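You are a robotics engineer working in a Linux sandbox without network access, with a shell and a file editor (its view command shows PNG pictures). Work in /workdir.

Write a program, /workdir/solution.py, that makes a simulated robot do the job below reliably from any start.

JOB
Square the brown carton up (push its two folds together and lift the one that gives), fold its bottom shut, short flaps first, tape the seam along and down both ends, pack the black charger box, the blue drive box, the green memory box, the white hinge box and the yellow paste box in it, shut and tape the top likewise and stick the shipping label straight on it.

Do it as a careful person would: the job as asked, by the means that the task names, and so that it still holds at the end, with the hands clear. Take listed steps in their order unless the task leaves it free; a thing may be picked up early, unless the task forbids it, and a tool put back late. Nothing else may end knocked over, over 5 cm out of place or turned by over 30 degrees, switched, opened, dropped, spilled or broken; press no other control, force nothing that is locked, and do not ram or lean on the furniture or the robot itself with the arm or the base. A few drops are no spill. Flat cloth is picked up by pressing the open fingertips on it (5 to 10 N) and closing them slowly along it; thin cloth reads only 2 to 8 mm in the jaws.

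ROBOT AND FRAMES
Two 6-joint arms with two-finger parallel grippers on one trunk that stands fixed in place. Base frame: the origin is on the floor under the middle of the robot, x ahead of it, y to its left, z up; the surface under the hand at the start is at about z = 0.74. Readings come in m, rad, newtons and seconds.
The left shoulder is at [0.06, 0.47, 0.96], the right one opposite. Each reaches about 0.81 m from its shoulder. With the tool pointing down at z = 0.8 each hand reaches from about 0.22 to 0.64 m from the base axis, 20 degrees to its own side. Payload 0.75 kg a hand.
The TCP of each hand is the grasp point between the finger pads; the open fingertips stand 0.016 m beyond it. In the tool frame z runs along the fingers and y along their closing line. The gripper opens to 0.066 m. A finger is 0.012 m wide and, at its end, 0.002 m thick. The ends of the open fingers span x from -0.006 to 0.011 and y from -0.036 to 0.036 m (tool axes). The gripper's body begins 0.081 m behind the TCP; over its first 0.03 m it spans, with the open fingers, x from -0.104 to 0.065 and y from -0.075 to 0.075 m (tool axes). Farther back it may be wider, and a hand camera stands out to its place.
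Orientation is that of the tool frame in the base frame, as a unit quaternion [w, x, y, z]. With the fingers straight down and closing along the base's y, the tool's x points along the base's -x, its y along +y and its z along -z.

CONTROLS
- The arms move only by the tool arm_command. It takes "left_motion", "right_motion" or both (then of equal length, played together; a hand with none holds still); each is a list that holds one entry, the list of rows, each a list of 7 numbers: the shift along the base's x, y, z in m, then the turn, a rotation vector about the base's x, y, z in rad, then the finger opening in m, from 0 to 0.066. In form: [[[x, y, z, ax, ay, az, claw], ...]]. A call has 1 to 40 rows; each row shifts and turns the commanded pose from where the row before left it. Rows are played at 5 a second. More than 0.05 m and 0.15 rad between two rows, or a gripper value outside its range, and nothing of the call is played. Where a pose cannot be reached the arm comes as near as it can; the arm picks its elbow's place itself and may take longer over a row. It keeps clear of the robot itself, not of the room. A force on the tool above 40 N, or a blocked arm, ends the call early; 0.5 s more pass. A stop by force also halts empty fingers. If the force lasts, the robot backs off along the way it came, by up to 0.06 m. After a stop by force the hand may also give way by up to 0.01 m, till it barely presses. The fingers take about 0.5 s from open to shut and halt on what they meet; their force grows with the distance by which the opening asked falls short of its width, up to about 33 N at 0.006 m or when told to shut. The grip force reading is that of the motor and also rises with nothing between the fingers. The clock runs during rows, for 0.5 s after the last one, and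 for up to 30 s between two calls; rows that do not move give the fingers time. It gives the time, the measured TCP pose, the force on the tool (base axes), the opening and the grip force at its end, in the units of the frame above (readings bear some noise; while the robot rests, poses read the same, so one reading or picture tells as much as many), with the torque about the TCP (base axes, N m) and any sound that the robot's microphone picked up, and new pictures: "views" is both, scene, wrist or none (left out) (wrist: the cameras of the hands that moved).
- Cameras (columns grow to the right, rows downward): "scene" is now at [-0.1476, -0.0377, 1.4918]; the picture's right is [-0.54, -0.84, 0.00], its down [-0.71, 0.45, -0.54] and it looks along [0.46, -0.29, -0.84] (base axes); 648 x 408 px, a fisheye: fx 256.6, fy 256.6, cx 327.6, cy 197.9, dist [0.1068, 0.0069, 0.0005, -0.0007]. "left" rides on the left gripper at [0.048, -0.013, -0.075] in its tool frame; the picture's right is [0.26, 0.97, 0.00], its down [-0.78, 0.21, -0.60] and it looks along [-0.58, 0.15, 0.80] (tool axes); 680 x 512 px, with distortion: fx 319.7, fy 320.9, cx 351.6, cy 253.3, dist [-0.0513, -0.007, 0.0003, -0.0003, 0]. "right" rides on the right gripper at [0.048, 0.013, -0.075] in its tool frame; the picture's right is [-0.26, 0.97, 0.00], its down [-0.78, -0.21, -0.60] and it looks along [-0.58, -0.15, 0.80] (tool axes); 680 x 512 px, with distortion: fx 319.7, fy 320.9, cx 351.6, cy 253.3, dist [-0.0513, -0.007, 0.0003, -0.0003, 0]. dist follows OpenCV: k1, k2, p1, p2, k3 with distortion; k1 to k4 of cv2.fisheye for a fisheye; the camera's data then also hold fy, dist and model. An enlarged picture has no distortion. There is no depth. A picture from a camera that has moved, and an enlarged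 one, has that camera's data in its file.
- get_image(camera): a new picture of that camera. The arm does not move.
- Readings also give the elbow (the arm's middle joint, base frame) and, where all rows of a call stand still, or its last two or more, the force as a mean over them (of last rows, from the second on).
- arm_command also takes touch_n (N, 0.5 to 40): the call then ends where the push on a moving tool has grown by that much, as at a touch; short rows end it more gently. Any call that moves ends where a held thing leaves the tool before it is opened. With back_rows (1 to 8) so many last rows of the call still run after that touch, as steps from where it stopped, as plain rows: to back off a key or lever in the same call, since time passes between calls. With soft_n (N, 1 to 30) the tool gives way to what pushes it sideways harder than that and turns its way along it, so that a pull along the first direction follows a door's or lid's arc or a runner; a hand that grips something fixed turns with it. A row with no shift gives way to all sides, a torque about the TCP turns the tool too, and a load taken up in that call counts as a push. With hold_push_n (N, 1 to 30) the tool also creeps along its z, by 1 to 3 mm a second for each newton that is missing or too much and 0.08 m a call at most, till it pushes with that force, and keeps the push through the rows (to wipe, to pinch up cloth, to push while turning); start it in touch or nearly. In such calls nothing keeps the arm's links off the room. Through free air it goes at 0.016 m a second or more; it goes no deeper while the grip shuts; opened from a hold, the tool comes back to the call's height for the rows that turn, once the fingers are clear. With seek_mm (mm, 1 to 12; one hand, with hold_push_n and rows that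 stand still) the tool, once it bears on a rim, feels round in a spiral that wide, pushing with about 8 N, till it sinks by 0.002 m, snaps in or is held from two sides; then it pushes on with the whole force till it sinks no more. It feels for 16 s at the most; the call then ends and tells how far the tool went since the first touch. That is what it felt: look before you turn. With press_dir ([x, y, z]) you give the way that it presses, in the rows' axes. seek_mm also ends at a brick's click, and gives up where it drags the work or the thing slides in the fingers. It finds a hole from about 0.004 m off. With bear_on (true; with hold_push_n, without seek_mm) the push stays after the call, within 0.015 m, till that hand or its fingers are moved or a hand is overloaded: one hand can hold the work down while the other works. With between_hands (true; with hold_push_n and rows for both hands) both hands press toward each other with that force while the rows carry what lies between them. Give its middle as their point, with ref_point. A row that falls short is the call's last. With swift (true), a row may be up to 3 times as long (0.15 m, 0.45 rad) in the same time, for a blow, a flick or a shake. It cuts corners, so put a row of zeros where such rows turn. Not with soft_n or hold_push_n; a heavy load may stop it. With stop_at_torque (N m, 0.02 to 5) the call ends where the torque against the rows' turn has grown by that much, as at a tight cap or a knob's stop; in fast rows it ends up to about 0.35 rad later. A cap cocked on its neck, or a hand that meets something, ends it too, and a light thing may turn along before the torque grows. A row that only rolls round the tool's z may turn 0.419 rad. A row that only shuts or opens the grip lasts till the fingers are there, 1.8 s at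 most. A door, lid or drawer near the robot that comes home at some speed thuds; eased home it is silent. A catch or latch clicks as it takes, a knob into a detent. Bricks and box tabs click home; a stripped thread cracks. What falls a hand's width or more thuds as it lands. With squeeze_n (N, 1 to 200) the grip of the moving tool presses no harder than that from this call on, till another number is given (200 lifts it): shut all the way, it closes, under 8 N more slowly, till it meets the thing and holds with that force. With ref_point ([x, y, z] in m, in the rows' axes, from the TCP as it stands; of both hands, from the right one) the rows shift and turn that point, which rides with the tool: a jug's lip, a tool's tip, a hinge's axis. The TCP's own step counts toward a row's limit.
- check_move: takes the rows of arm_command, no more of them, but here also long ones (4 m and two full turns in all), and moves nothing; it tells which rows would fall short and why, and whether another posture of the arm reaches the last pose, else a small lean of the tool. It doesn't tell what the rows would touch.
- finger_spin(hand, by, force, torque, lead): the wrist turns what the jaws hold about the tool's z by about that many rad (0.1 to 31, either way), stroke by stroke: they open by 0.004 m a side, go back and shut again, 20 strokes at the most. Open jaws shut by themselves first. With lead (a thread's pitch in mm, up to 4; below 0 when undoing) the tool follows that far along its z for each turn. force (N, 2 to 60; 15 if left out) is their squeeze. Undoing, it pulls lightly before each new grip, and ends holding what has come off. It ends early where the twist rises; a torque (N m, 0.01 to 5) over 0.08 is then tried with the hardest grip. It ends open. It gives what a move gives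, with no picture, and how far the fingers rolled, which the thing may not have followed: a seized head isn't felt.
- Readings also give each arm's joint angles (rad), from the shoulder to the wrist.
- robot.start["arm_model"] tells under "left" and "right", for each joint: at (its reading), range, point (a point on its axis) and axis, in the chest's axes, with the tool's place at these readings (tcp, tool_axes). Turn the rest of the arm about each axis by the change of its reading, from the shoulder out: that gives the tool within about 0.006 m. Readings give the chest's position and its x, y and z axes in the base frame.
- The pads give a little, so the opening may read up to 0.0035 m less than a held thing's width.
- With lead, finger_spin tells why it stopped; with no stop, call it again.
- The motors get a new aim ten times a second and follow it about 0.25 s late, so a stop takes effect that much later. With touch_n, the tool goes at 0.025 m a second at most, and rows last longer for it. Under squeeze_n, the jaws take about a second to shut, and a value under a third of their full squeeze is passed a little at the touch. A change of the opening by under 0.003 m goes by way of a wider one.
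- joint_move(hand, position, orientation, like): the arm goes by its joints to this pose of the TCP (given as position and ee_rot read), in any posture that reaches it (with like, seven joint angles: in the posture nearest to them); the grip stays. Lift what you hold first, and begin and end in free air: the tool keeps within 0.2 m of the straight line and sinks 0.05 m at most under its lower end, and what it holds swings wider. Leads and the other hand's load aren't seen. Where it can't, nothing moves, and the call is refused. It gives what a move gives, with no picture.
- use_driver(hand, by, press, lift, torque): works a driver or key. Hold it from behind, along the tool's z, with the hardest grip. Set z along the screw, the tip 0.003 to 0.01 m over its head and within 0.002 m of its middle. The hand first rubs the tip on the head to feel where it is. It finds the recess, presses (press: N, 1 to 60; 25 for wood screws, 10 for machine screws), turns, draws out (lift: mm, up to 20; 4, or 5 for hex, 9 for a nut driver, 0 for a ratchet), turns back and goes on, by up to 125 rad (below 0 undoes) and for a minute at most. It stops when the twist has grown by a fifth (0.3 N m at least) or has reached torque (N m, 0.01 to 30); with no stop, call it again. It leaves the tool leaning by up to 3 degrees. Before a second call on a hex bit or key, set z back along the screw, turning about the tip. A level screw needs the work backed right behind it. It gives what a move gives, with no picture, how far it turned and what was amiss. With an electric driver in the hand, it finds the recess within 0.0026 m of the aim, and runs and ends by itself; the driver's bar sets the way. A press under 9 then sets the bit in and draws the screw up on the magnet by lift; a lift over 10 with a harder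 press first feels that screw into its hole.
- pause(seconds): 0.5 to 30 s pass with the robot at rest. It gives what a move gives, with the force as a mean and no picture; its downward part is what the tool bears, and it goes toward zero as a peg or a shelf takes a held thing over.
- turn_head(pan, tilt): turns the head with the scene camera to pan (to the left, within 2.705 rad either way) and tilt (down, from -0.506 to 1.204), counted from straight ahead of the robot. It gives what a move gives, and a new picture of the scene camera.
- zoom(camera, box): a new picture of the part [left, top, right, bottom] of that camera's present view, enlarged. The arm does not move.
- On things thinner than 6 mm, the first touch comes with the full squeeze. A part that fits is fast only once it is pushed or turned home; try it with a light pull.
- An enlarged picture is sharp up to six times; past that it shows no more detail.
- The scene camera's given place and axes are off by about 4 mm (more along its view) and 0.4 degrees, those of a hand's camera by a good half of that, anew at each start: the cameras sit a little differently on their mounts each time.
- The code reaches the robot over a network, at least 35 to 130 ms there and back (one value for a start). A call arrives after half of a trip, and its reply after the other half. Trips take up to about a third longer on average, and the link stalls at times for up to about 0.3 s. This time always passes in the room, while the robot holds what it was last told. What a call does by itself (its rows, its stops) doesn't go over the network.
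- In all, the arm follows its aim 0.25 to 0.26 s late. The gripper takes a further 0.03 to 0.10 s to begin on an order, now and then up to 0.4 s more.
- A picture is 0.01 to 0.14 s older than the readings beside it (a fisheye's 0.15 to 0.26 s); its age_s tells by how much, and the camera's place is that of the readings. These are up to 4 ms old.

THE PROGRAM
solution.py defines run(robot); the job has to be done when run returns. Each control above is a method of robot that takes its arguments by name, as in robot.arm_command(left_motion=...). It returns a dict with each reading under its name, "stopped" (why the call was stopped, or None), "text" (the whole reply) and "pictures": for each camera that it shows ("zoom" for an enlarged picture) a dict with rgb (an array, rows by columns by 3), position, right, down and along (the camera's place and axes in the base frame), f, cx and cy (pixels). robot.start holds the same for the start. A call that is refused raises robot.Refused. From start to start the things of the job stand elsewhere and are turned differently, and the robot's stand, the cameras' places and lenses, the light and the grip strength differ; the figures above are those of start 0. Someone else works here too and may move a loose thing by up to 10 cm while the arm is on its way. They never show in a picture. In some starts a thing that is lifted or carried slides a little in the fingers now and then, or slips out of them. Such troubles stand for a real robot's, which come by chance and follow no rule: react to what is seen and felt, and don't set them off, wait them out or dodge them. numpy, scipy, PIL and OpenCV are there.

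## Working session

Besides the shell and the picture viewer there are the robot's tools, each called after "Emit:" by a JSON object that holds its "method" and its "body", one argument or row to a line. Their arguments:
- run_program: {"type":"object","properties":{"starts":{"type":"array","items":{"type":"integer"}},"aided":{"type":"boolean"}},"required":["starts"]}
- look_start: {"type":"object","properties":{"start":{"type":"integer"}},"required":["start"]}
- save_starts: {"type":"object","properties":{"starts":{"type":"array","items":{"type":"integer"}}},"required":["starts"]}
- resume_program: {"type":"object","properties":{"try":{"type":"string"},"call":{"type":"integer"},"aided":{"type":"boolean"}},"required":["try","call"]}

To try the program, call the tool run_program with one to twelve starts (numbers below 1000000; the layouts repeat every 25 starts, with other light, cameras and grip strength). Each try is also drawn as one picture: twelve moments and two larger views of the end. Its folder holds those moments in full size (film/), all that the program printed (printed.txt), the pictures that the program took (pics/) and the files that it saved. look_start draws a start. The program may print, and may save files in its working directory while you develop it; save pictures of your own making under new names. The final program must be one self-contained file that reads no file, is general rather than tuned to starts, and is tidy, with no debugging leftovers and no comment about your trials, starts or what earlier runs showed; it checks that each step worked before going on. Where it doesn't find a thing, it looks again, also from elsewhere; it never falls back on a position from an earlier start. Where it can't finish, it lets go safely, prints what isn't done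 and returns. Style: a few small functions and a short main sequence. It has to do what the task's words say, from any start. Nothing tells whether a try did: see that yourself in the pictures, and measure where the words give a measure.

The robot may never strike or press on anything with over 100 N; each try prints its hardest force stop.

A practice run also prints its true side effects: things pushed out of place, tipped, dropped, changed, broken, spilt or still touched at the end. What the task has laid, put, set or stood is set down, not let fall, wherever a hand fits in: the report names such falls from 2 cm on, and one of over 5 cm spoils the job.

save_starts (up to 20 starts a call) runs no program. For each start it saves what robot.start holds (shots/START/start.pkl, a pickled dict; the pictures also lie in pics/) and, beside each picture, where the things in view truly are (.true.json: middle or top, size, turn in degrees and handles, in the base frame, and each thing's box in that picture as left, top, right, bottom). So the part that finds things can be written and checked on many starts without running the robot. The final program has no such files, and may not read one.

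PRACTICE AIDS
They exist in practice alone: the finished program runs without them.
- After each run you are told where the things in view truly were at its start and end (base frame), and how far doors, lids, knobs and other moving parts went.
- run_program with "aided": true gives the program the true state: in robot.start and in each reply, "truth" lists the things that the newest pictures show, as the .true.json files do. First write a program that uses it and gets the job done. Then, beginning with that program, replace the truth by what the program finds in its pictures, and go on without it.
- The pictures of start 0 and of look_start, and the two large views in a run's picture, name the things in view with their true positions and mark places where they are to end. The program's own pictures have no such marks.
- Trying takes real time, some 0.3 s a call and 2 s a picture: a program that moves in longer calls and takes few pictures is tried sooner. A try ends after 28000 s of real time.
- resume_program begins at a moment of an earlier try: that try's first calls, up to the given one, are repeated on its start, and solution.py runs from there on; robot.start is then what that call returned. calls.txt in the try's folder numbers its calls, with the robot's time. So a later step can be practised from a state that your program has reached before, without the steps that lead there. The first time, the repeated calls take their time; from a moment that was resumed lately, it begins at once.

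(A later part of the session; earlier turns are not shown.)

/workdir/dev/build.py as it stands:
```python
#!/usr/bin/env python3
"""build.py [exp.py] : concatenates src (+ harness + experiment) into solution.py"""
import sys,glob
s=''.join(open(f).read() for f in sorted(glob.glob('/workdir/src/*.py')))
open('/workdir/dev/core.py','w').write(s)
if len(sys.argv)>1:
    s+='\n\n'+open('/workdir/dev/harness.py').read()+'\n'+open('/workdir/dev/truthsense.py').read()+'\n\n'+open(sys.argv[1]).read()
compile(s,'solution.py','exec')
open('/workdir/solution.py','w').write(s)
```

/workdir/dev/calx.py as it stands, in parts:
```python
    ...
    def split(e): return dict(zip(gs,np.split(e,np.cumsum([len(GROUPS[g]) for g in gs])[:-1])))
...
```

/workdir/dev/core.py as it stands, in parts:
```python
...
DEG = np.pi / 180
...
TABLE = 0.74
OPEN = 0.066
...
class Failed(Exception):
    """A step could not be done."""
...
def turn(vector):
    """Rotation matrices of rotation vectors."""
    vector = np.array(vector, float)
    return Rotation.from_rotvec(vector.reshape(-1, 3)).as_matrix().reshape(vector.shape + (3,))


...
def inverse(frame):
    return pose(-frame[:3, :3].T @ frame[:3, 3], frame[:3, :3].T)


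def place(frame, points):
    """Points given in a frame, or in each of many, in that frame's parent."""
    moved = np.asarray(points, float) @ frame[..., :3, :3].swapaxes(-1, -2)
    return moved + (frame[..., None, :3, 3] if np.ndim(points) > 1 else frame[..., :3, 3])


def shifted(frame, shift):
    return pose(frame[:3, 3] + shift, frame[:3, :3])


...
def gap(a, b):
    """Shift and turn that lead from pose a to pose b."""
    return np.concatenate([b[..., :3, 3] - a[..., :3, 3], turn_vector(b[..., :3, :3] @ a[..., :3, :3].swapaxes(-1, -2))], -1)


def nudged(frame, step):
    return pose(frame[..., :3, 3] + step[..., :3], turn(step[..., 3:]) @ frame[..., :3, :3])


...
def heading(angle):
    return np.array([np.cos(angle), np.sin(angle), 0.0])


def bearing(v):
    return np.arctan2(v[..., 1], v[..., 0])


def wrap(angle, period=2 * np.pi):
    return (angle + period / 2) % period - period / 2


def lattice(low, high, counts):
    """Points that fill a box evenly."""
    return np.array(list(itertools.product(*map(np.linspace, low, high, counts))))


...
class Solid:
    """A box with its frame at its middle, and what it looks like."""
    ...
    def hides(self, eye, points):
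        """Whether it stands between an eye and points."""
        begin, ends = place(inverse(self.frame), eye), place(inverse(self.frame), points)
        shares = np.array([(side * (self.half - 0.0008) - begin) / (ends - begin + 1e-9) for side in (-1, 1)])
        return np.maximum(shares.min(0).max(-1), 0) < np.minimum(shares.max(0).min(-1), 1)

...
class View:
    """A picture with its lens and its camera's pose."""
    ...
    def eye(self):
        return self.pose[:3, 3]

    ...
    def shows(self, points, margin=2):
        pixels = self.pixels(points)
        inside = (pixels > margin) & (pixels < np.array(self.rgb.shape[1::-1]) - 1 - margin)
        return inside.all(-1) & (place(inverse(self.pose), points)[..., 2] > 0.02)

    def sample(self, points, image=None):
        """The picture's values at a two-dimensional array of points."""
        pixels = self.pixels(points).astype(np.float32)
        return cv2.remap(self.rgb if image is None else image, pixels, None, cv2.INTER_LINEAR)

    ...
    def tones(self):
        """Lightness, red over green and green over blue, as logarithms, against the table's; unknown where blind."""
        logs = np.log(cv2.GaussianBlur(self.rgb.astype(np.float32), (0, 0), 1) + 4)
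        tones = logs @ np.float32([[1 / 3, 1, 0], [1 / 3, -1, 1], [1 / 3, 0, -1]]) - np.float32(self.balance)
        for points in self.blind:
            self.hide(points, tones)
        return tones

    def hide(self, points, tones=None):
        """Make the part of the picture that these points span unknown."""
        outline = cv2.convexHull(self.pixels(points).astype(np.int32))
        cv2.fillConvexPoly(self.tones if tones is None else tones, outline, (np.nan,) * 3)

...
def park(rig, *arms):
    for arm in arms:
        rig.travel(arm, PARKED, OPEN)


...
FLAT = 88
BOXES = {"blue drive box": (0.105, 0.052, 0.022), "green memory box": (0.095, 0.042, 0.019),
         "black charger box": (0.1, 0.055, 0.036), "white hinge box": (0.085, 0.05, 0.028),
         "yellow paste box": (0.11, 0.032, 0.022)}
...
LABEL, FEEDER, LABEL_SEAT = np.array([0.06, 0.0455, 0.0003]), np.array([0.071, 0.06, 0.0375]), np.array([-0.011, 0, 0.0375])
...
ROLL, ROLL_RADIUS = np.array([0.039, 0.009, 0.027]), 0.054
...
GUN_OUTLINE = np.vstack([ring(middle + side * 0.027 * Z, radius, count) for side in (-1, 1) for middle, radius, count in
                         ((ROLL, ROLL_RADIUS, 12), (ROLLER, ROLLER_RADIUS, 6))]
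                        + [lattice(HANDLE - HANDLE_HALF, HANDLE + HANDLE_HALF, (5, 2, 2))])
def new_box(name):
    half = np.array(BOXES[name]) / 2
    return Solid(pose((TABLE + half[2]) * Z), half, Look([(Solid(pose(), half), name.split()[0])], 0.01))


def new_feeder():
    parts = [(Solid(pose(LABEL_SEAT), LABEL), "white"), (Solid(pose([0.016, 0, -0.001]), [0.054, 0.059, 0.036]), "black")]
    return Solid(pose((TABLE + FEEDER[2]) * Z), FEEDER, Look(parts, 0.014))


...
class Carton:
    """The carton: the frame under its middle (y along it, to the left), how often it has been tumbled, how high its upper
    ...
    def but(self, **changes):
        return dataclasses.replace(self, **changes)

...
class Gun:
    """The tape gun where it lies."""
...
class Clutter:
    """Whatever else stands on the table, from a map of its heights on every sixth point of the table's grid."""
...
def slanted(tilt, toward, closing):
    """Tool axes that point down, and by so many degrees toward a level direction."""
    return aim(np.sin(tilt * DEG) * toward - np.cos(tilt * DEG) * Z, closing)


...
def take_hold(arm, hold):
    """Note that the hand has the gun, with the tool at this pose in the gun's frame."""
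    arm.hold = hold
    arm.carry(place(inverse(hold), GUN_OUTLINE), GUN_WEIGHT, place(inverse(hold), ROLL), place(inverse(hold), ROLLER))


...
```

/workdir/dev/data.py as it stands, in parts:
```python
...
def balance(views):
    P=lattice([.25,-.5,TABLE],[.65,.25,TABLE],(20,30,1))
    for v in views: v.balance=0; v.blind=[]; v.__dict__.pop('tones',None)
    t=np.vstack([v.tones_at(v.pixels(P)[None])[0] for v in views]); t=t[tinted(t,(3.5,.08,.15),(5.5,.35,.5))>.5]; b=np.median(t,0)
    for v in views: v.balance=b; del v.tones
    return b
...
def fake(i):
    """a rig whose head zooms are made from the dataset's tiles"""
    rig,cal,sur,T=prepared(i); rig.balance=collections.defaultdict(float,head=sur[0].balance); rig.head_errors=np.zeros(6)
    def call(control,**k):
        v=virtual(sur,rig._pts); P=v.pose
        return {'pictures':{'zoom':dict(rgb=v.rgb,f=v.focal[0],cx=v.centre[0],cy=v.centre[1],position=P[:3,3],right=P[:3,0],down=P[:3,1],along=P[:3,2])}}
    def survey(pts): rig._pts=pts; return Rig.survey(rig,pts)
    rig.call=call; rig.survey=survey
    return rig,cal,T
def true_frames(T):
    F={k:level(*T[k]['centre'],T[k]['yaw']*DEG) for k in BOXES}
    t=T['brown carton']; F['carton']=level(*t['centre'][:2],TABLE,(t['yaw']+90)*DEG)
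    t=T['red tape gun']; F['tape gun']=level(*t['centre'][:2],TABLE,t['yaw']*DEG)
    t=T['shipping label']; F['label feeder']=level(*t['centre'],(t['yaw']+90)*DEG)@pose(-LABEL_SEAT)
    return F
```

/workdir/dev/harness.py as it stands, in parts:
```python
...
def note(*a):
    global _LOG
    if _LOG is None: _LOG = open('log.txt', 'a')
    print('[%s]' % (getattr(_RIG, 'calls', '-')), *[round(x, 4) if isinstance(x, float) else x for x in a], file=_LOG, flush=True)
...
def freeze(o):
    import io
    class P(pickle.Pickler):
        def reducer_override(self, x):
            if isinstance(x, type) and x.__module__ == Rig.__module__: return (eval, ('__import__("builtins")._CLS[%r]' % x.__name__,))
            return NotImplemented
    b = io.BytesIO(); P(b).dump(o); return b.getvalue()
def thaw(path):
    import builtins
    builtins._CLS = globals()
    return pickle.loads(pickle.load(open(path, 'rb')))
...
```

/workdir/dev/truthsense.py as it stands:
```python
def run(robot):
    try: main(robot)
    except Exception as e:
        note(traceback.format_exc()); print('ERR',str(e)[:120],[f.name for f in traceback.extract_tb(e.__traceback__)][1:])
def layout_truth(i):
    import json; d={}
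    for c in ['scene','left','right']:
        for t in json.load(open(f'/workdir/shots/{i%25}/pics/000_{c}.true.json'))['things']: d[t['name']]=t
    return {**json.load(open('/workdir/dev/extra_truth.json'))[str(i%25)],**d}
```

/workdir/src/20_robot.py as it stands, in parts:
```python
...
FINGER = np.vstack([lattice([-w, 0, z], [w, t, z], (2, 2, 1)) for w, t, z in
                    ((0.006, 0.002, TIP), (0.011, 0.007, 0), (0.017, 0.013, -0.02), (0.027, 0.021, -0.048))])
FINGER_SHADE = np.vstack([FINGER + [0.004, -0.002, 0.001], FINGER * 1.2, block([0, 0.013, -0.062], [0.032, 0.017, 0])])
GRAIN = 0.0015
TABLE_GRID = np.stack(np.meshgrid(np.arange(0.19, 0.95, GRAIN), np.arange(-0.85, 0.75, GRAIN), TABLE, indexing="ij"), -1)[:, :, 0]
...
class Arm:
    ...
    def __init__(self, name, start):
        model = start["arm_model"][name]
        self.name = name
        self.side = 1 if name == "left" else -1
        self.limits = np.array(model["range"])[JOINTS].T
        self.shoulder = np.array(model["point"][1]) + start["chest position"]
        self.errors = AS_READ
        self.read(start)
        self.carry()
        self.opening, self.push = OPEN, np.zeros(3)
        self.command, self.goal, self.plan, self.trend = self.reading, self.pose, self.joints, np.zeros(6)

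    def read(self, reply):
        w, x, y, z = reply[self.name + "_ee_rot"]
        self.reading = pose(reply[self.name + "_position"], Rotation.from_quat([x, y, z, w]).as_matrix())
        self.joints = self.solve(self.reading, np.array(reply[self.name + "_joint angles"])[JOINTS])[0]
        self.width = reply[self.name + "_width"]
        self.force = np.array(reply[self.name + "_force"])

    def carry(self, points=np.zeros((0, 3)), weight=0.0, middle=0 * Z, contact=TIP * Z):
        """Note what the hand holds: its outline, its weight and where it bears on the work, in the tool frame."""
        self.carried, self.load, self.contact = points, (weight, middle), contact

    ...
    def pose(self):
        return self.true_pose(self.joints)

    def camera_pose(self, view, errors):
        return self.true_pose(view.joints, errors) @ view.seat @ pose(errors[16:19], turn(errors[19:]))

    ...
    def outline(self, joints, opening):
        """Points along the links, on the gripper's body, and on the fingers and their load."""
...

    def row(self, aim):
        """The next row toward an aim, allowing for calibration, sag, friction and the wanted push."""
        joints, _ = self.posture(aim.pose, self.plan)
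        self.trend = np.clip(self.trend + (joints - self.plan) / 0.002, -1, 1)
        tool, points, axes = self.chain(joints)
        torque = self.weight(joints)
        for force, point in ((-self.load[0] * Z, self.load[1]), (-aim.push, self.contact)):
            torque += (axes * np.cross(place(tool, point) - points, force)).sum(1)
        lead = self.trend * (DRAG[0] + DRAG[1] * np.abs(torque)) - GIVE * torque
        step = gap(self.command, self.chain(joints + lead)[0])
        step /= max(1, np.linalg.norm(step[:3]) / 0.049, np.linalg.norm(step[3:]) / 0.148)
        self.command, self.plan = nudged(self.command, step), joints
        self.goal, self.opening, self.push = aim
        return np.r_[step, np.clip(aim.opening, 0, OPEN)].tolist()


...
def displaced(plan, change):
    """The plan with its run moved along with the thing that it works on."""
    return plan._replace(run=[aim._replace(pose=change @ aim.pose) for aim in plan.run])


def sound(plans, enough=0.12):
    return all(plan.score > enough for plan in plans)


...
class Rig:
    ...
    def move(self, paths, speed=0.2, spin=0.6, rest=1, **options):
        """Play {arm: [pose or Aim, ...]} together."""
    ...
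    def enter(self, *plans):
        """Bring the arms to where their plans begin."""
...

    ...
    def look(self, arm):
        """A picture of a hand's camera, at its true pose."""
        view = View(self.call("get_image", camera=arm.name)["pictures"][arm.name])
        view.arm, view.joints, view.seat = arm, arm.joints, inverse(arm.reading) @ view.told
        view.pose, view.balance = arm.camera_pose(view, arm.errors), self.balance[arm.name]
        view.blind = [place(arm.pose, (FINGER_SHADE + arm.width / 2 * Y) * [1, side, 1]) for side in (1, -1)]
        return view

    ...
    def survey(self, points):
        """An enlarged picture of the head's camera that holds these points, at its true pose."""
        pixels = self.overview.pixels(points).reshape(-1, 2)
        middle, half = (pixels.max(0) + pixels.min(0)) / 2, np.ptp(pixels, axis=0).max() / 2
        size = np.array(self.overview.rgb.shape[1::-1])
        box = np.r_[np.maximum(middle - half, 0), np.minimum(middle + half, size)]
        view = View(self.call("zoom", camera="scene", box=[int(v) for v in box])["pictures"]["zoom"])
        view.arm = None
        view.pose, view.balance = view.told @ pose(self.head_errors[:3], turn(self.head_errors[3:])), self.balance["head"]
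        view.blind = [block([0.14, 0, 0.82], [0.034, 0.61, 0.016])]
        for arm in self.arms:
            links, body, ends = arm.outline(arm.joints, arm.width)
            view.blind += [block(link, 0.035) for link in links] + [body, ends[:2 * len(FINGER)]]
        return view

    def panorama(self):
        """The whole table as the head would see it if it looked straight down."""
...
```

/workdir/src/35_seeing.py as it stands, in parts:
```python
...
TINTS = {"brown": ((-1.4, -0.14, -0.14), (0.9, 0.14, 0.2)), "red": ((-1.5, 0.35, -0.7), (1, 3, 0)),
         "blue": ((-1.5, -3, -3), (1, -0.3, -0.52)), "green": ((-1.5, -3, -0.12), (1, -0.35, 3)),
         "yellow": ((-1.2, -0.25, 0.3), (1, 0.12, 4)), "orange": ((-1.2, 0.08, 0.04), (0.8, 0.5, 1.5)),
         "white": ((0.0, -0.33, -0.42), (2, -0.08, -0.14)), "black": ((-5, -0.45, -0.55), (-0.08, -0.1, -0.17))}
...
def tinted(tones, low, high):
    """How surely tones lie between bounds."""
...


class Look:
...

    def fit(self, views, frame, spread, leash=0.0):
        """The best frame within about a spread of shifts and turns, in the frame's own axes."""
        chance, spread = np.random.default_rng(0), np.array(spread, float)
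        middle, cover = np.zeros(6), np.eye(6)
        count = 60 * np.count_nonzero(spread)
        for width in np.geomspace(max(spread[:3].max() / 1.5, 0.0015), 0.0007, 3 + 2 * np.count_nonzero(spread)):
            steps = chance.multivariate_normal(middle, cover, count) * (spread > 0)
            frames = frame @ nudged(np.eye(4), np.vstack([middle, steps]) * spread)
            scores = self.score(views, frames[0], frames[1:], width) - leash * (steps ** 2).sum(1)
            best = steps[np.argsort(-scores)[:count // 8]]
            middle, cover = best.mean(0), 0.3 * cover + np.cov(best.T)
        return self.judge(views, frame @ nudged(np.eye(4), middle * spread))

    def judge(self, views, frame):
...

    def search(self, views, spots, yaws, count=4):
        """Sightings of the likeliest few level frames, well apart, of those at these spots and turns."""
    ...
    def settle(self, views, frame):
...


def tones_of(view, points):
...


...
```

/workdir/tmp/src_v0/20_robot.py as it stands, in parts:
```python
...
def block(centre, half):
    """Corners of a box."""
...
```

View /workdir/tmp/a.png

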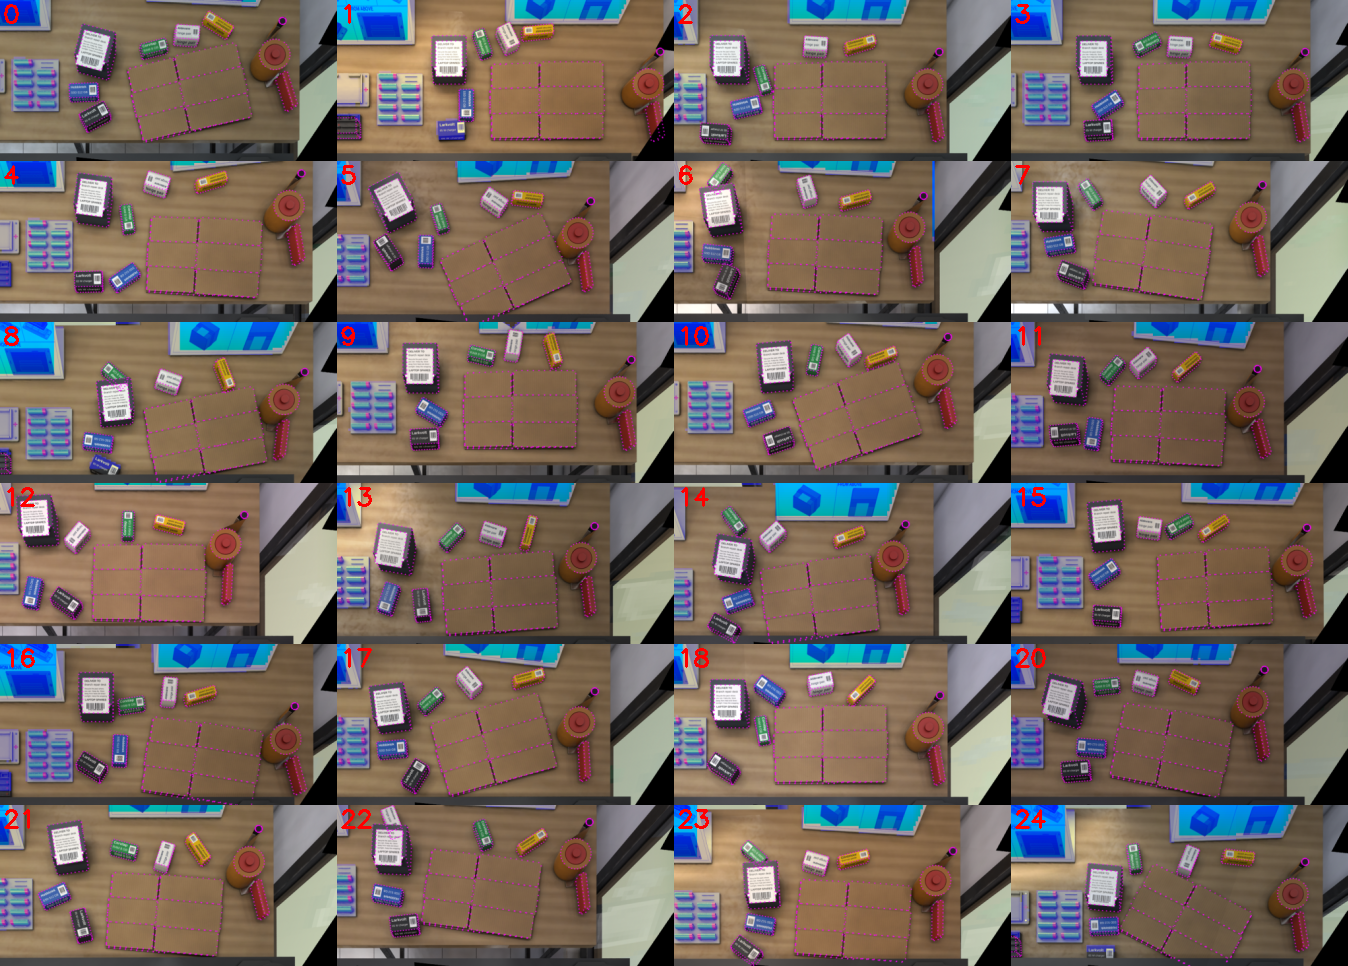

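```bash
cd /workdir && python3 - <<'E'
import re
def sub(f,a,b,n=1):
    s=open(f).read(); assert s.count(a)>=1,(f,a); open(f,'w').write(s.replace(a,b) if n==0 else s.replace(a,b,n))
f='src/35_seeing.py'
sub(f,'''    def fit(self, views, frame, spread, leash=0.0):
        """The best frame within about a spread of shifts and turns, in the frame's own axes."""
        chance, spread = np.random.default_rng(0), np.array(spread, float)
''','''    def fit(self, views, frame, spread, leash=0.0, pivot=np.eye(4)):
        """The best frame within about a spread of shifts and turns, in its own axes or those of a pivot on it."""
        chance, spread = np.random.default_rng(0), np.array(spread, float)
        varied = lambda steps: frame @ pivot @ nudged(np.eye(4), steps * spread) @ inverse(pivot)
''')
sub(f,"frames = frame @ nudged(np.eye(4), np.vstack([middle, steps]) * spread)","frames = varied(np.vstack([middle, steps]))")
sub(f,"self.judge(views, frame @ nudged(np.eye(4), middle * spread))","self.judge(views, varied(middle))")
f='src/20_robot.py'
sub(f,'''        self.read(start)
        self.carry()
''','''        self.read(start)
        self.seat = inverse(self.reading) @ View(start["pictures"][name]).told
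        self.carry()
''')
sub(f,'''    def camera_pose(self, view, errors):''','''    def faces(self, point):
        """Whether the hand's camera is near a point and turned to it."""
        local = place(inverse(self.pose @ self.seat), point)
        return np.linalg.norm(local) < min(0.45, local[2] / np.cos(42 * DEG))

    def camera_pose(self, view, errors):''')
sub(f,'''        view.arm = None
        view.pose, view.balance = view.told @ pose(self.head_errors[:3], turn(self.head_errors[3:])), self.balance["head"]
        view.blind = [block([0.14, 0, 0.82], [0.034, 0.61, 0.016])]
        for arm in self.arms:
            links, body, ends = arm.outline(arm.joints, arm.width)
            view.blind += [block(link, 0.035) for link in links] + [body, ends[:2 * len(FINGER)]]
        return view
''','''        view.arm = None
        view.pose, view.balance = view.told @ pose(self.head_errors[:3], turn(self.head_errors[3:])), self.balance["head"]
        view.blind = [block([0.14, 0, 0.82], [0.034, 0.61, 0.016])] + self.left.shades() + self.right.shades()
        return view
''')
sub(f,'''        view.blind = [place(arm.pose, (FINGER_SHADE + arm.width / 2 * Y) * [1, side, 1]) for side in (1, -1)]
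''','''        view.blind = arm.shades()[:2] + [points for points in self.other(arm).shades() if view.shows(points, -300).all()]
''')
sub(f,'''    def row(self, aim):''','''    def shades(self):
        """Sets of points that span what the fingers, the gripper's body and the links hide."""
        links, body, _ = self.outline(self.joints, self.width)
        fingers = [place(self.pose, (FINGER_SHADE + self.width / 2 * Y) * [1, side, 1]) for side in (1, -1)]
        return fingers + [body] + [block(link, 0.035) for link in links]

    def row(self, aim):''')
E
cat > src/50_finding.py <<'E'


# ---------------------------------------------------------------- finding things

def spots_round(middle, reach):
    """Points on a fine grid in a level disc."""
    spots = lattice(middle - [reach, reach, 0], middle + [reach, reach, 0], [int(reach / 0.0035)] * 2 + [1])
    return spots[np.linalg.norm(spots - middle, axis=1) < reach]


def sure(seen):
    return seen.share > 0.3 and seen.score > 0.04


def bare_table(view):
    """Where the panorama shows wood or card, shiny patches included, and where it shows something else."""
    brown = tinted(view.tones, *TINTS["brown"]) > 0.5
    smooth = np.linalg.norm(np.gradient(view.tones, axis=(0, 1)), axis=(0, 3)) < 0.04
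    patches, count = ndimage.label(smooth)
    wood = brown | smooth & (ndimage.mean(brown, patches, np.arange(count + 1)) > 0.6)[patches]
    other = ndimage.binary_opening(~wood & np.isfinite(view.tones[..., 0]), np.ones((7, 7)))
    other = ndimage.binary_fill_holes(np.pad(other, ((0, 1), (0, 0)), constant_values=True))[:-1]
    return wood & ~other, other


def stands_free(view, box, frame):
    """How much bare table shows round a box."""
    rim = place(frame, lattice(-box.half - [0.012, 0.012, 0], box.half + [0.012, 0.012, 0], (12, 8, 1)))
    bare = tinted(tones_of(view, rim[~Solid(frame, box.half + 0.004).hides(view.eye, rim)]), *TINTS["brown"])
    return np.nansum(bare) / (np.isfinite(bare).sum() + 1)


def scan_for(rig, view, name, thing, tint, mark, middle, reach, yaw):
    """Find a thing in the panorama, at those spots round a middle that have its colour at a mark."""
    spots, wood = spots_round(np.r_[middle[:2], thing.frame[2, 3]], reach), bare_table(view)[0]
    near = lambda found, size: view.sample(spots[None] + mark, cv2.blur(np.float32(found), (int(size / GRAIN),) * 2))[0]
    likely = (near(tinted(view.tones, *TINTS[tint]) > 0.5, 0.06) > 0.08) & (near(wood, 0.25) > 0.2)
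    worth = lambda seen: seen.score * (stands_free(view, thing, seen.frame) ** 2 if name in BOXES else 1)
    best = max(thing.look.search([view], spots[likely], (-yaw, yaw), 6) if likely.any() else [], key=worth, default=None)
    note("scan", name, best and best.score, best and best.share)
    thing.frame, rig.world[name] = best.frame if best else shifted(thing.frame, middle * [1, 1, 0]), thing
    return bool(best) and sure(best)


def map_clutter(rig, view):
    """Note the table's edges, the wall on its right, and all on it that is neither bare wood nor a thing of the job.

    What hides the table to its far end is a board that leans back; all else is low."""
    wood, other, grid = (part[::6, ::6] for part in (*bare_table(view), TABLE_GRID))
    right = np.argmax(wood[:45].mean(0) > 0.25)
    front = np.argmax(wood[:, right:90].mean(1) > 0.15)
    other[:front + 2], other[:, :right + 4] = False, False
    behind = np.logical_and.accumulate(~wood[::-1])[::-1]
    rig.zone = np.array([grid[front, right, :2], [0.75, 0.6]])
    rig.world["clutter"] = Clutter(np.maximum(0.035 * other, 6 * GRAIN * np.tan(62 * DEG) * np.cumsum(behind & other, 0)))
    rig.world["wall"] = Solid(pose([0.5, grid[0, right, 1] - 0.61, 1]), [1, 0.5, 1])


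def scan(rig):
    """Find the flat carton, and round it all else that the job needs."""
    view, carton = rig.panorama(), Carton(pose(TABLE * Z), lean=FLAT)
    doubtful = [] if scan_for(rig, view, "carton", carton, "brown", 0 * Z, np.array([0.41, -0.15, 0]), 0.24, 0.7) else ["carton"]
    middle = carton.frame[:3, 3]
    wanted = [("label feeder", new_feeder(), "white", LABEL_SEAT, middle + 0.2 * Y, 0.35, 1.1),
              ("tape gun", Gun(), "red", ROLL + 0.024 * Z, middle - 0.4 * Y, 0.25, 0.9)]
    wanted += [(name, new_box(name), name.split()[0], BOXES[name][2] / 2 * Z, middle, 0.47, np.pi / 2)
               for name in sorted(BOXES, key=lambda name: name.startswith(("black", "white")))]
    for name, thing, *hints in wanted:
        doubtful += [] if scan_for(rig, view, name, thing, *hints) else [name]
        view.hide(thing.corners)
    map_clutter(rig, view)
    for name in doubtful:
        locate(rig, name)


def screened(rig, view, thing):
    """A picture with those things of the job blanked out that stand nearer to its camera than this one."""
    distance = lambda thing: np.linalg.norm((thing.corners.mean(0) - view.eye)[:2])
    for name in ("carton", "label feeder", "tape gun", *BOXES):
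        other = rig.world.get(name, thing)
        if distance(other) < distance(thing) and view.shows(other.corners, -900).all():
            view.hide(other.corners)
    return view


def plan_lookout(rig, arm, point, swings):
    """The hand's camera looks at a point from a way off."""
    def run(swing, tilt, distance):
        toward = heading(bearing(point - arm.shoulder) + swing * DEG)
        axes = slanted(tilt, toward, np.cross(Z, toward))
        return [pose(point - axes @ place(arm.seat, [0, -0.15 * distance, distance]), axes)]

    return rig.plan(arm, run, OPEN, swing=swings, tilt=(-10, 10, -25, 25), distance=(0.26, 0.32, 0.38))


def outlooks(rig, thing, hands):
    """More and more pictures of a thing: of these hands, of the head and other hands, and then from elsewhere."""
    middle, corners = thing.corners.mean(0), thing.corners
    views = [screened(rig, rig.look(arm), thing) for arm in hands if arm.faces(middle)]
    if views:
        yield views
    views += [screened(rig, rig.look(arm), thing) for arm in rig.arms if arm not in hands and arm.faces(middle)]
    views += [screened(rig, rig.survey(np.vstack([corners, block(middle, [0.14, 0.14, 0])])), thing)]
    yield views
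    for swings, arm in itertools.product(((0, 25, -25), (60, 45), (-60, -45)), rig.arms):
        plan = plan_lookout(rig, arm, middle, swings)
        if sound([plan]) and not len(arm.carried) and not arm.push.any():
            rig.enter(plan)
            rig.move({arm: [arm.goal]}, rest=2)
            views.append(screened(rig, rig.look(arm), thing))
            park(rig, arm)
            yield views


def locate(rig, name, hands=()):
    """Look for a thing where it was and round about; note where it is, and give the change of its frame."""
    thing = rig.world[name]
    look, yaw, swing = thing.look, bearing(thing.frame[:3, 0]), np.pi / 2 if name in BOXES else 0.6
    for views in outlooks(rig, thing, hands):
        best = look.settle(views, thing.frame)
        if best.share < 0.45:
            found = look.search(views, spots_round(thing.frame[:3, 3], 0.13), (yaw - swing, yaw + swing))
            best = max(best, *found, key=lambda seen: seen.score)
        seen(rig, name, best, views)
        if sure(best):
            change, thing.frame = best.frame @ inverse(thing.frame), best.frame
            return change
    raise Failed(f"the {name} is not to be seen")


def approach(rig, name, make_plans, close=True):
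    """Bring the hands to a thing, after it if it has been moved meanwhile; give the plans fitted to where it is."""
    for _ in range(4):
        plans, corners = make_plans(), rig.world[name].corners
        rig.enter(*plans)
        goals = [plan.arm.goal for plan in plans]
        change = locate(rig, name, [plan.arm for plan in plans] * close)
        waiting = all(plan.arm.goal is goal for plan, goal in zip(plans, goals))
        if waiting and np.linalg.norm(place(change, corners) - corners, axis=1).max() < 0.012:
            return [displaced(plan, change) for plan in plans]
    raise Failed(f"the {name} does not stay put")


def find_lean(rig, carton):
    """Note how the lying carton's end walls lean, and where it is."""
    views = [screened(rig, rig.survey(np.vstack([carton.but(lean=lean).corners for lean in (-30, FLAT)])), carton)]
    sight = lambda lean, frame: carton.but(lean=lean).look.fit(views, frame, [0.006, 0.014, 0, 0, 0, 0.04])
    for offsets, middle in ((np.r_[-24:40:8, 55, 70, FLAT], 0), (np.arange(-6, 7, 2), 1)):
        best, lean = max(((sight(lean, carton.frame), lean) for lean in offsets + middle * carton.lean), key=lambda pair: pair[0].score)
        carton.frame, carton.lean = best.frame, lean
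    seen(rig, "carton", best, views)


def find_hold(rig):
    """Note how the gun sits in the hand: it can turn between the pads, and hardly shift."""
    arm = rig.right
    gun = arm.pose @ inverse(arm.hold)
    views = [rig.survey(place(gun, GUN_OUTLINE))]
    views[0].blind = rig.left.shades()
    best = Gun.look.fit(views, gun, [0.002, 0.001, 0.002, 1 * DEG, 4 * DEG, 1.5 * DEG], 0.002, pose(arm.hold[:3, 3]))
    seen(rig, "held gun", best, views)
    if sure(best):
        take_hold(arm, inverse(best.frame) @ arm.pose)
E
ls runs/06[3-5]_start19 runs/059_start19 runs/056_start19 runs/05[04]_start19 | grep -E "pkl|:" | tr '\n' ' '; ls runs/064_start19/pics | tr '\n' ' '
```

```text
runs/050_start19: 082_carton1.pkl 083_hold.pkl 102_carton1.pkl 111_carton2.pkl 119_carton3.pkl ck_102.pkl ck_111.pkl ck_119.pkl raw.pkl runs/054_start19: 112_carton2.pkl 122_carton3.pkl 123_blue.pkl 128_blue.pkl 133_blue.pkl 138_blue.pkl 143_blue.pkl 148_blue.pkl ck_122.pkl raw.pkl runs/056_start19: 123_blue.pkl 129_blue.pkl 140_carton3.pkl 141_gree.pkl 147_gree.pkl 158_carton3.pkl 166_carton3.pkl 167_blac.pkl 173_blac.pkl 184_carton3.pkl 185_whit.pkl 191_whit.pkl 202_carton3.pkl 203_yell.pkl 209_yell.pkl 220_carton3.pkl ck_158.pkl ck_166.pkl ck_220.pkl raw.pkl runs/059_start19: 230_carton3.pkl 236_short.pkl 240_carton3.pkl 246_long.pkl 250_carton3.pkl 259_carton3.pkl 260_hold.pkl 281_carton3.pkl 284_pre.pkl 285_pre.pkl 288_peel.pkl 290_peel.pkl 292_peel.pkl 293_held.pkl ck_230.pkl ck_240.pkl ck_250.pkl ck_281.pkl ck_286.pkl ck_293.pkl raw.pkl runs/063_start19: raw.pkl runs/064_start19: 259_carton3.pkl 260_hold.pkl 267_carton3.pkl 268_hold.pkl 272_hold.pkl 285_carton3.pkl 287_rightwall.pkl 289_board.pkl ck_285.pkl ck_293.pkl raw.pkl runs/065_start19: 261_hold.pkl 268_carton3.pkl 269_hold.pkl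 273_hold.pkl 284_hold.pkl 295_hold.pkl 316_carton3.pkl ck_272.pkl raw.pkl 306_zoom.json 306_zoom.png 316_zoom.json 316_zoom.png 317_zoom.json 317_zoom.png 320_zoom.json 320_zoom.png 324_zoom.json 324_zoom.png 325_zoom.json 325_zoom.png 328_zoom.json 328_zoom.png 329_zoom.json 329_zoom.png 332_zoom.json 332_zoom.png 334_zoom.json 334_zoom.png 344_zoom.json 344_zoom.png 346_right.json 346_right.png 348_zoom.json 348_zoom.png 
```

```bash
cd /workdir && sed -i 's/^\( *\)seen(rig, /\1witness(rig, /' src/50_finding.py && cat > tmp/v9.py <<'E'
import sys; sys.path.insert(0,'/workdir/dev')
from data import *
import dv
dv.locate=lambda rig,name:print('doubtful',name)
for i in map(int,sys.argv[1:]):
    L=[]; dv.note=lambda *a:L.append(a)
    rig,cal,T=fake(i); t0=time.time(); scan(rig); F=true_frames(T); out=[]
    for a in L:
        g=gap(F[a[1]],rig.world[a[1]].frame); out.append('%s%3.0f%3.0f%3.0f %.0f'%(a[1][:2],g[0]*1000,g[1]*1000,wrap(g[5],np.pi)/DEG,a[3]*100))
    print(i,'|'.join(out),np.round(rig.zone[0],2),'%.0fs'%(time.time()-t0),flush=True)
    pickle.dump(freeze(({k:v for k,v in rig.world.items()},rig.zone)),open(f'/workdir/tmp/world{i}.pkl','wb'))
E
python3 - <<'E'
f='/workdir/src/20_robot.py'; s=open(f).read()
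E
python3 dev/build.py; sed -i 's/    rig,cal,sur,T=prepared(i); rig.balance/    rig,cal,sur,T=prepared(i); rig.heard=""; rig.balance/' dev/data.py
(python3 tmp/v9.py 0 1 2 3 4 5 6 7 8 9 10 11 > tmp/o0 2>&1 & python3 tmp/v9.py 12 13 14 15 16 17 18 20 21 22 23 24 > tmp/o1 2>&1; wait); cat tmp/o0 tmp/o1
```

```text
0 ca  2 -0 -0 50|la  2  0  0 72|ta  2 -2  0 66|bl  0  1  0 68|gr  1  0 -1 68|ye  1  0 -1 71|bl -0  1  0 51|wh  1 -0 -2 48 [ 0.26 -0.71] 34s
1 ca  2 -1  0 48|la -0 -0  0 60|ta  0 -4  1 55|bl -1 -1  0 64|gr -1  0 -0 67|ye -0 -1  0 72|bl -1 -0  1 42|wh -0 -1  0 41 [ 0.23 -0.73] 26s
2 ca  2  2 -0 49|la  0  1 -1 63|ta -0  0  0 66|bl  1  1 -1 70|gr  0  1  0 70|ye -1  2  1 70|bl  1  2 -0 49|wh -0  2 -1 50 [ 0.23 -0.61] 24s
3 ca  2 -0 -0 48|la -1 -0 -0 74|ta -0 -2  0 66|bl  0  0  0 66|gr -2 -0 -1 68|ye -1  0 -1 72|bl  0 -0  1 52|wh -1 -0 -2 49 [ 0.23 -0.71] 27s
4 ca  3 -1  0 48|la  1 -1  0 72|ta  0 -2  0 64|bl  2  0 -0 61|gr  1 -1 -0 69|ye -1  0 -0 70|bl  2 -1  0 53|wh  1 -0  0 60 [ 0.26 -0.75] 27s
5 ca  3  3  0 47|la  0  1  0 62|ta  0  1  0 59|bl -1  1  0 69|gr -1  2 -0 66|ye -0  2 -0 72|bl -1  1 -1 46|wh  0  2  0 54 [ 0.23 -0.61] 29s
6 ca  4  0  0 47|la  2 -0  0 63|ta  2 -2  0 67|bl  1 -0  0 64|gr -0 -0 -0 62|ye  1 -0  0 71|bl  2 -2 -1 45|wh  2  0  1 52 [ 0.26 -0.58] 32s
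7 ca  4  1  0 49|la  1 -0  0 65|ta -0  1 -0 65|bl  1  1 -1 64|gr -0  1 -1 63|ye  0 -0 -0 69|bl  3  1  0 49|wh  1  1  0 46 [ 0.26 -0.55] 30s
8 ca  4 -1 -0 49|la  2  0  0 75|ta  4 -2  0 62|bl  2  0 -0 69|gr  2  2 -0 57|ye  5  0  1 68|bl  1  0  0 52|wh  4  1  1 58 [ 0.23 -0.76] 30s
9 ca  2 -0 -0 49|la -1 -1 -0 66|ta -0 -2  0 65|bl -1  0  1 66|gr -1 -0 -0 70|ye -1 -1  1 69|bl -1 -0 -0 48|wh -0  0 -0 56 [ 0.26 -0.63] 30s
10 ca  2 -1  0 50|la  1 -0  0 73|ta  0 -3 -0 65|bl  1 -0  1 68|gr  0 -1 -0 71|ye -1 -0  0 69|bl -0 -1 -0 50|wh  0 -2 -0 48 [ 0.26 -0.71] 25s
11 ca  2  0 -0 48|la -0  1  0 73|ta -1 -1  0 64|bl  0  1 -0 61|gr -0  1  1 68|ye  0 -1 -0 70|bl -2  1  0 48|wh  0 -0  0 49 [ 0.23 -0.61] 26s
12 ca  2  1 -0 48|la  1  1  0 72|ta  0 -1  0 65|bl  0  1  0 59|gr -0  1 -0 72|ye  0  0 -1 72|bl  1  1  0 45|wh  1  1  0 46 [ 0.26 -0.57] 32s
13 ca  2  1 -0 49|la  1  1  0 61|ta  2 -1  0 63|bl -0 -0  1 51|gr  1  1 -0 68|ye  0  1  0 72|bl  0  1  0 57|wh  2  1  1 60 [ 0.23 -0.61] 27s
14 ca  3  1  0 45|la  1  1 -0 73|ta  1 -1  1 65|bl  2  0  0 67|gr  0  0 -0 66|ye  0  0 -1 70|bl  2  1 -1 49|wh  1 -1 -1 47 [ 0.23 -0.57] 24s
15 ca  0 -2  0 49|la -2 -0  0 74|ta -1 -2  1 63|bl -2 -0  0 68|gr -3 -0 -1 68|ye -3 -1  0 69|bl -2 -1  1 49|wh -1 -0 -1 51 [ 0.23 -0.75] 23s
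16 ca  2 -2 -0 44|la  0 -1 -0 74|ta  1 -4  0 64|bl -1 -2  0 74|gr -1 -1 -1 68|ye -0 -1  0 71|bl -1 -1 -0 38|wh  1 -1 -0 56 [ 0.23 -0.76] 24s
17 ca  4  0  0 47|la  1  1  0 73|ta  4 -1  0 63|bl  1  1  0 66|gr  0  1 -0 68|ye  3  1  0 70|bl  1  0  0 48|wh  2  1  1 50 [ 0.23 -0.61] 30s
18 ca  3 -1  0 49|la  1 -0  0 72|ta  2 -3  0 64|bl  1  0 -0 68|gr  0 -1  0 73|ye  2 -2 -0 69|bl -1  1  1 41|wh  1 -0 -2 48 [ 0.23 -0.61] 32s
20 ca  3  0  0 48|la -0 -0  1 74|ta  0 -1 -0 63|bl  0 -0 -0 70|gr -0 -0  0 70|ye -1  1  1 72|bl -1 -0  1 45|wh  1  1 -0 53 [ 0.23 -0.62] 30s
21 ca  4 -1 -0 48|la  2 -0  0 73|ta  5 -3  0 64|bl  1 -1 -0 69|gr  3 -1  1 68|ye  3 -1 -1 70|bl  2 -1  0 59|wh  2 -1  0 57 [ 0.23 -0.61] 29s
22 ca  2  1 -1 49|la -0  1 -1 70|ta  1  0 -0 64|bl -0  2  0 68|gr -1  2 -0 68|ye -0  2  1 68|bl -0  1  0 49|wh -0  1 -1 56 [ 0.26 -0.55] 31s
23 ca  1 -0  0 43|la -2 -1 -0 65|ta -1 -1  1 62|bl -1  0  1 65|gr -1  1 -0 60|ye -2 -0  0 71|bl -1 -0  0 51|wh -2 -0  0 51 [ 0.23 -0.65] 26s
24 ca  2  1  0 46|la  1  2 -0 63|ta -1  2  0 64|bl  1  2 -0 66|gr  0  2 -0 67|ye -1  3 -1 70|bl575-120-90 43|wh  0  2 -1 57 [ 0.23 -0.75] 28s
```

```bash
cd /workdir && cat > tmp/v11.py <<'E'
import sys; sys.path.insert(0,'/workdir/dev')
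from data import *
import dv
for i in map(int,sys.argv[1:]):
    rig,cal,T=fake(i); F=true_frames(T); view=rig.panorama(); W=[v for v in cal if v.arm]
    w,z=thaw(f'/workdir/tmp/world{i}.pkl')
    for k in w:
        if k in F and k not in('carton','black charger box','white hinge box'): view.hide(w[k].corners)
    name='black charger box'; thing=new_box(name); middle=F['carton'][:3,3]
    spots, wood = spots_round(np.r_[middle[:2], thing.frame[2, 3]], .47), bare_table(view)[0]
    near = lambda found, size: view.sample(spots[None] + .018*Z, cv2.blur(np.float32(found), (int(size / GRAIN),) * 2))[0]
    likely = (near(tinted(view.tones, *TINTS['black']) > 0.5, 0.06) > 0.08) & (near(wood, 0.25) > 0.2)
    print(i,'true',np.round(thing.look.judge([view],F[name])[:2],2),np.round(thing.look.judge(W,F[name])[:2],2))
    for s in thing.look.search([view],spots[likely],(-1.57,1.57),8):
        print('  ',np.round(gap(F[name],s.frame)[:2]*1000),'%.2f %.2f free %.2f'%(s.score,s.share,stands_free(view,thing,s.frame)),np.round(thing.look.judge(W,s.frame)[:2],2))
E
python3 tmp/v11.py 24 16 1
```

```text
24 true [0.08 0.32] [0.19 0.32]
   [ 644. -134.] 0.18 0.40 free 0.09 [0.62 0.25]
   [ 618. -120.] 0.30 0.51 free 0.26 [0.28 0.22]
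   [ 575. -120.] 0.23 0.43 free 0.52 [-0.73  0.13]
   [ 598. -103.] 0.09 0.27 free 0.48 [-0.16  0.18]
   [-0.  2.] 0.17 0.50 free 0.88 [0.25 0.38]
   [ 621. -134.] 0.16 0.36 free 0.37 [-0.14  0.19]
   [ 598. -103.] 0.09 0.27 free 0.48 [-0.16  0.18]
   [ 622. -134.] 0.17 0.37 free 0.35 [-0.18  0.18]
16 true [0.12 0.31] [0.5  0.31]
   [-1. -1.] 0.18 0.38 free 0.95 [0.63 0.35]
   [ 3. 35.] 0.08 0.27 free 0.42 [0.22 0.25]
   [ 22. -10.] 0.10 0.28 free 0.56 [-0.19  0.16]
   [ 21. -27.] 0.08 0.27 free 0.45 [-0.07  0.18]
   [-2. -1.] 0.18 0.37 free 0.95 [0.69 0.36]
   [ 470. -118.] 0.23 0.43 free 0.52 [-0.37  0.17]
   [-3. 35.] 0.12 0.31 free 0.33 [0.07 0.21]
   [ 11. -43.] 0.11 0.33 free 0.63 [0.03 0.2 ]
1 true [0.16 0.38] [0.55 0.37]
   [-1. -0.] 0.20 0.42 free 0.96 [0.76 0.44]
   [14. -1.] 0.17 0.40 free 0.70 [0.16 0.24]
   [24. -5.] 0.07 0.26 free 0.55 [-0.1   0.17]
   [14. -1.] 0.17 0.40 free 0.74 [0.05 0.21]
   [ 33. -27.] 0.13 0.36 free 0.59 [-0.05  0.18]
   [29. 24.] 0.07 0.25 free 0.59 [-0.21  0.15]
   [580. -99.] 0.08 0.27 free 0.59 [-0.39  0.16]
   [15. 30.] 0.05 0.23 free 0.47 [-0.17  0.14]
```

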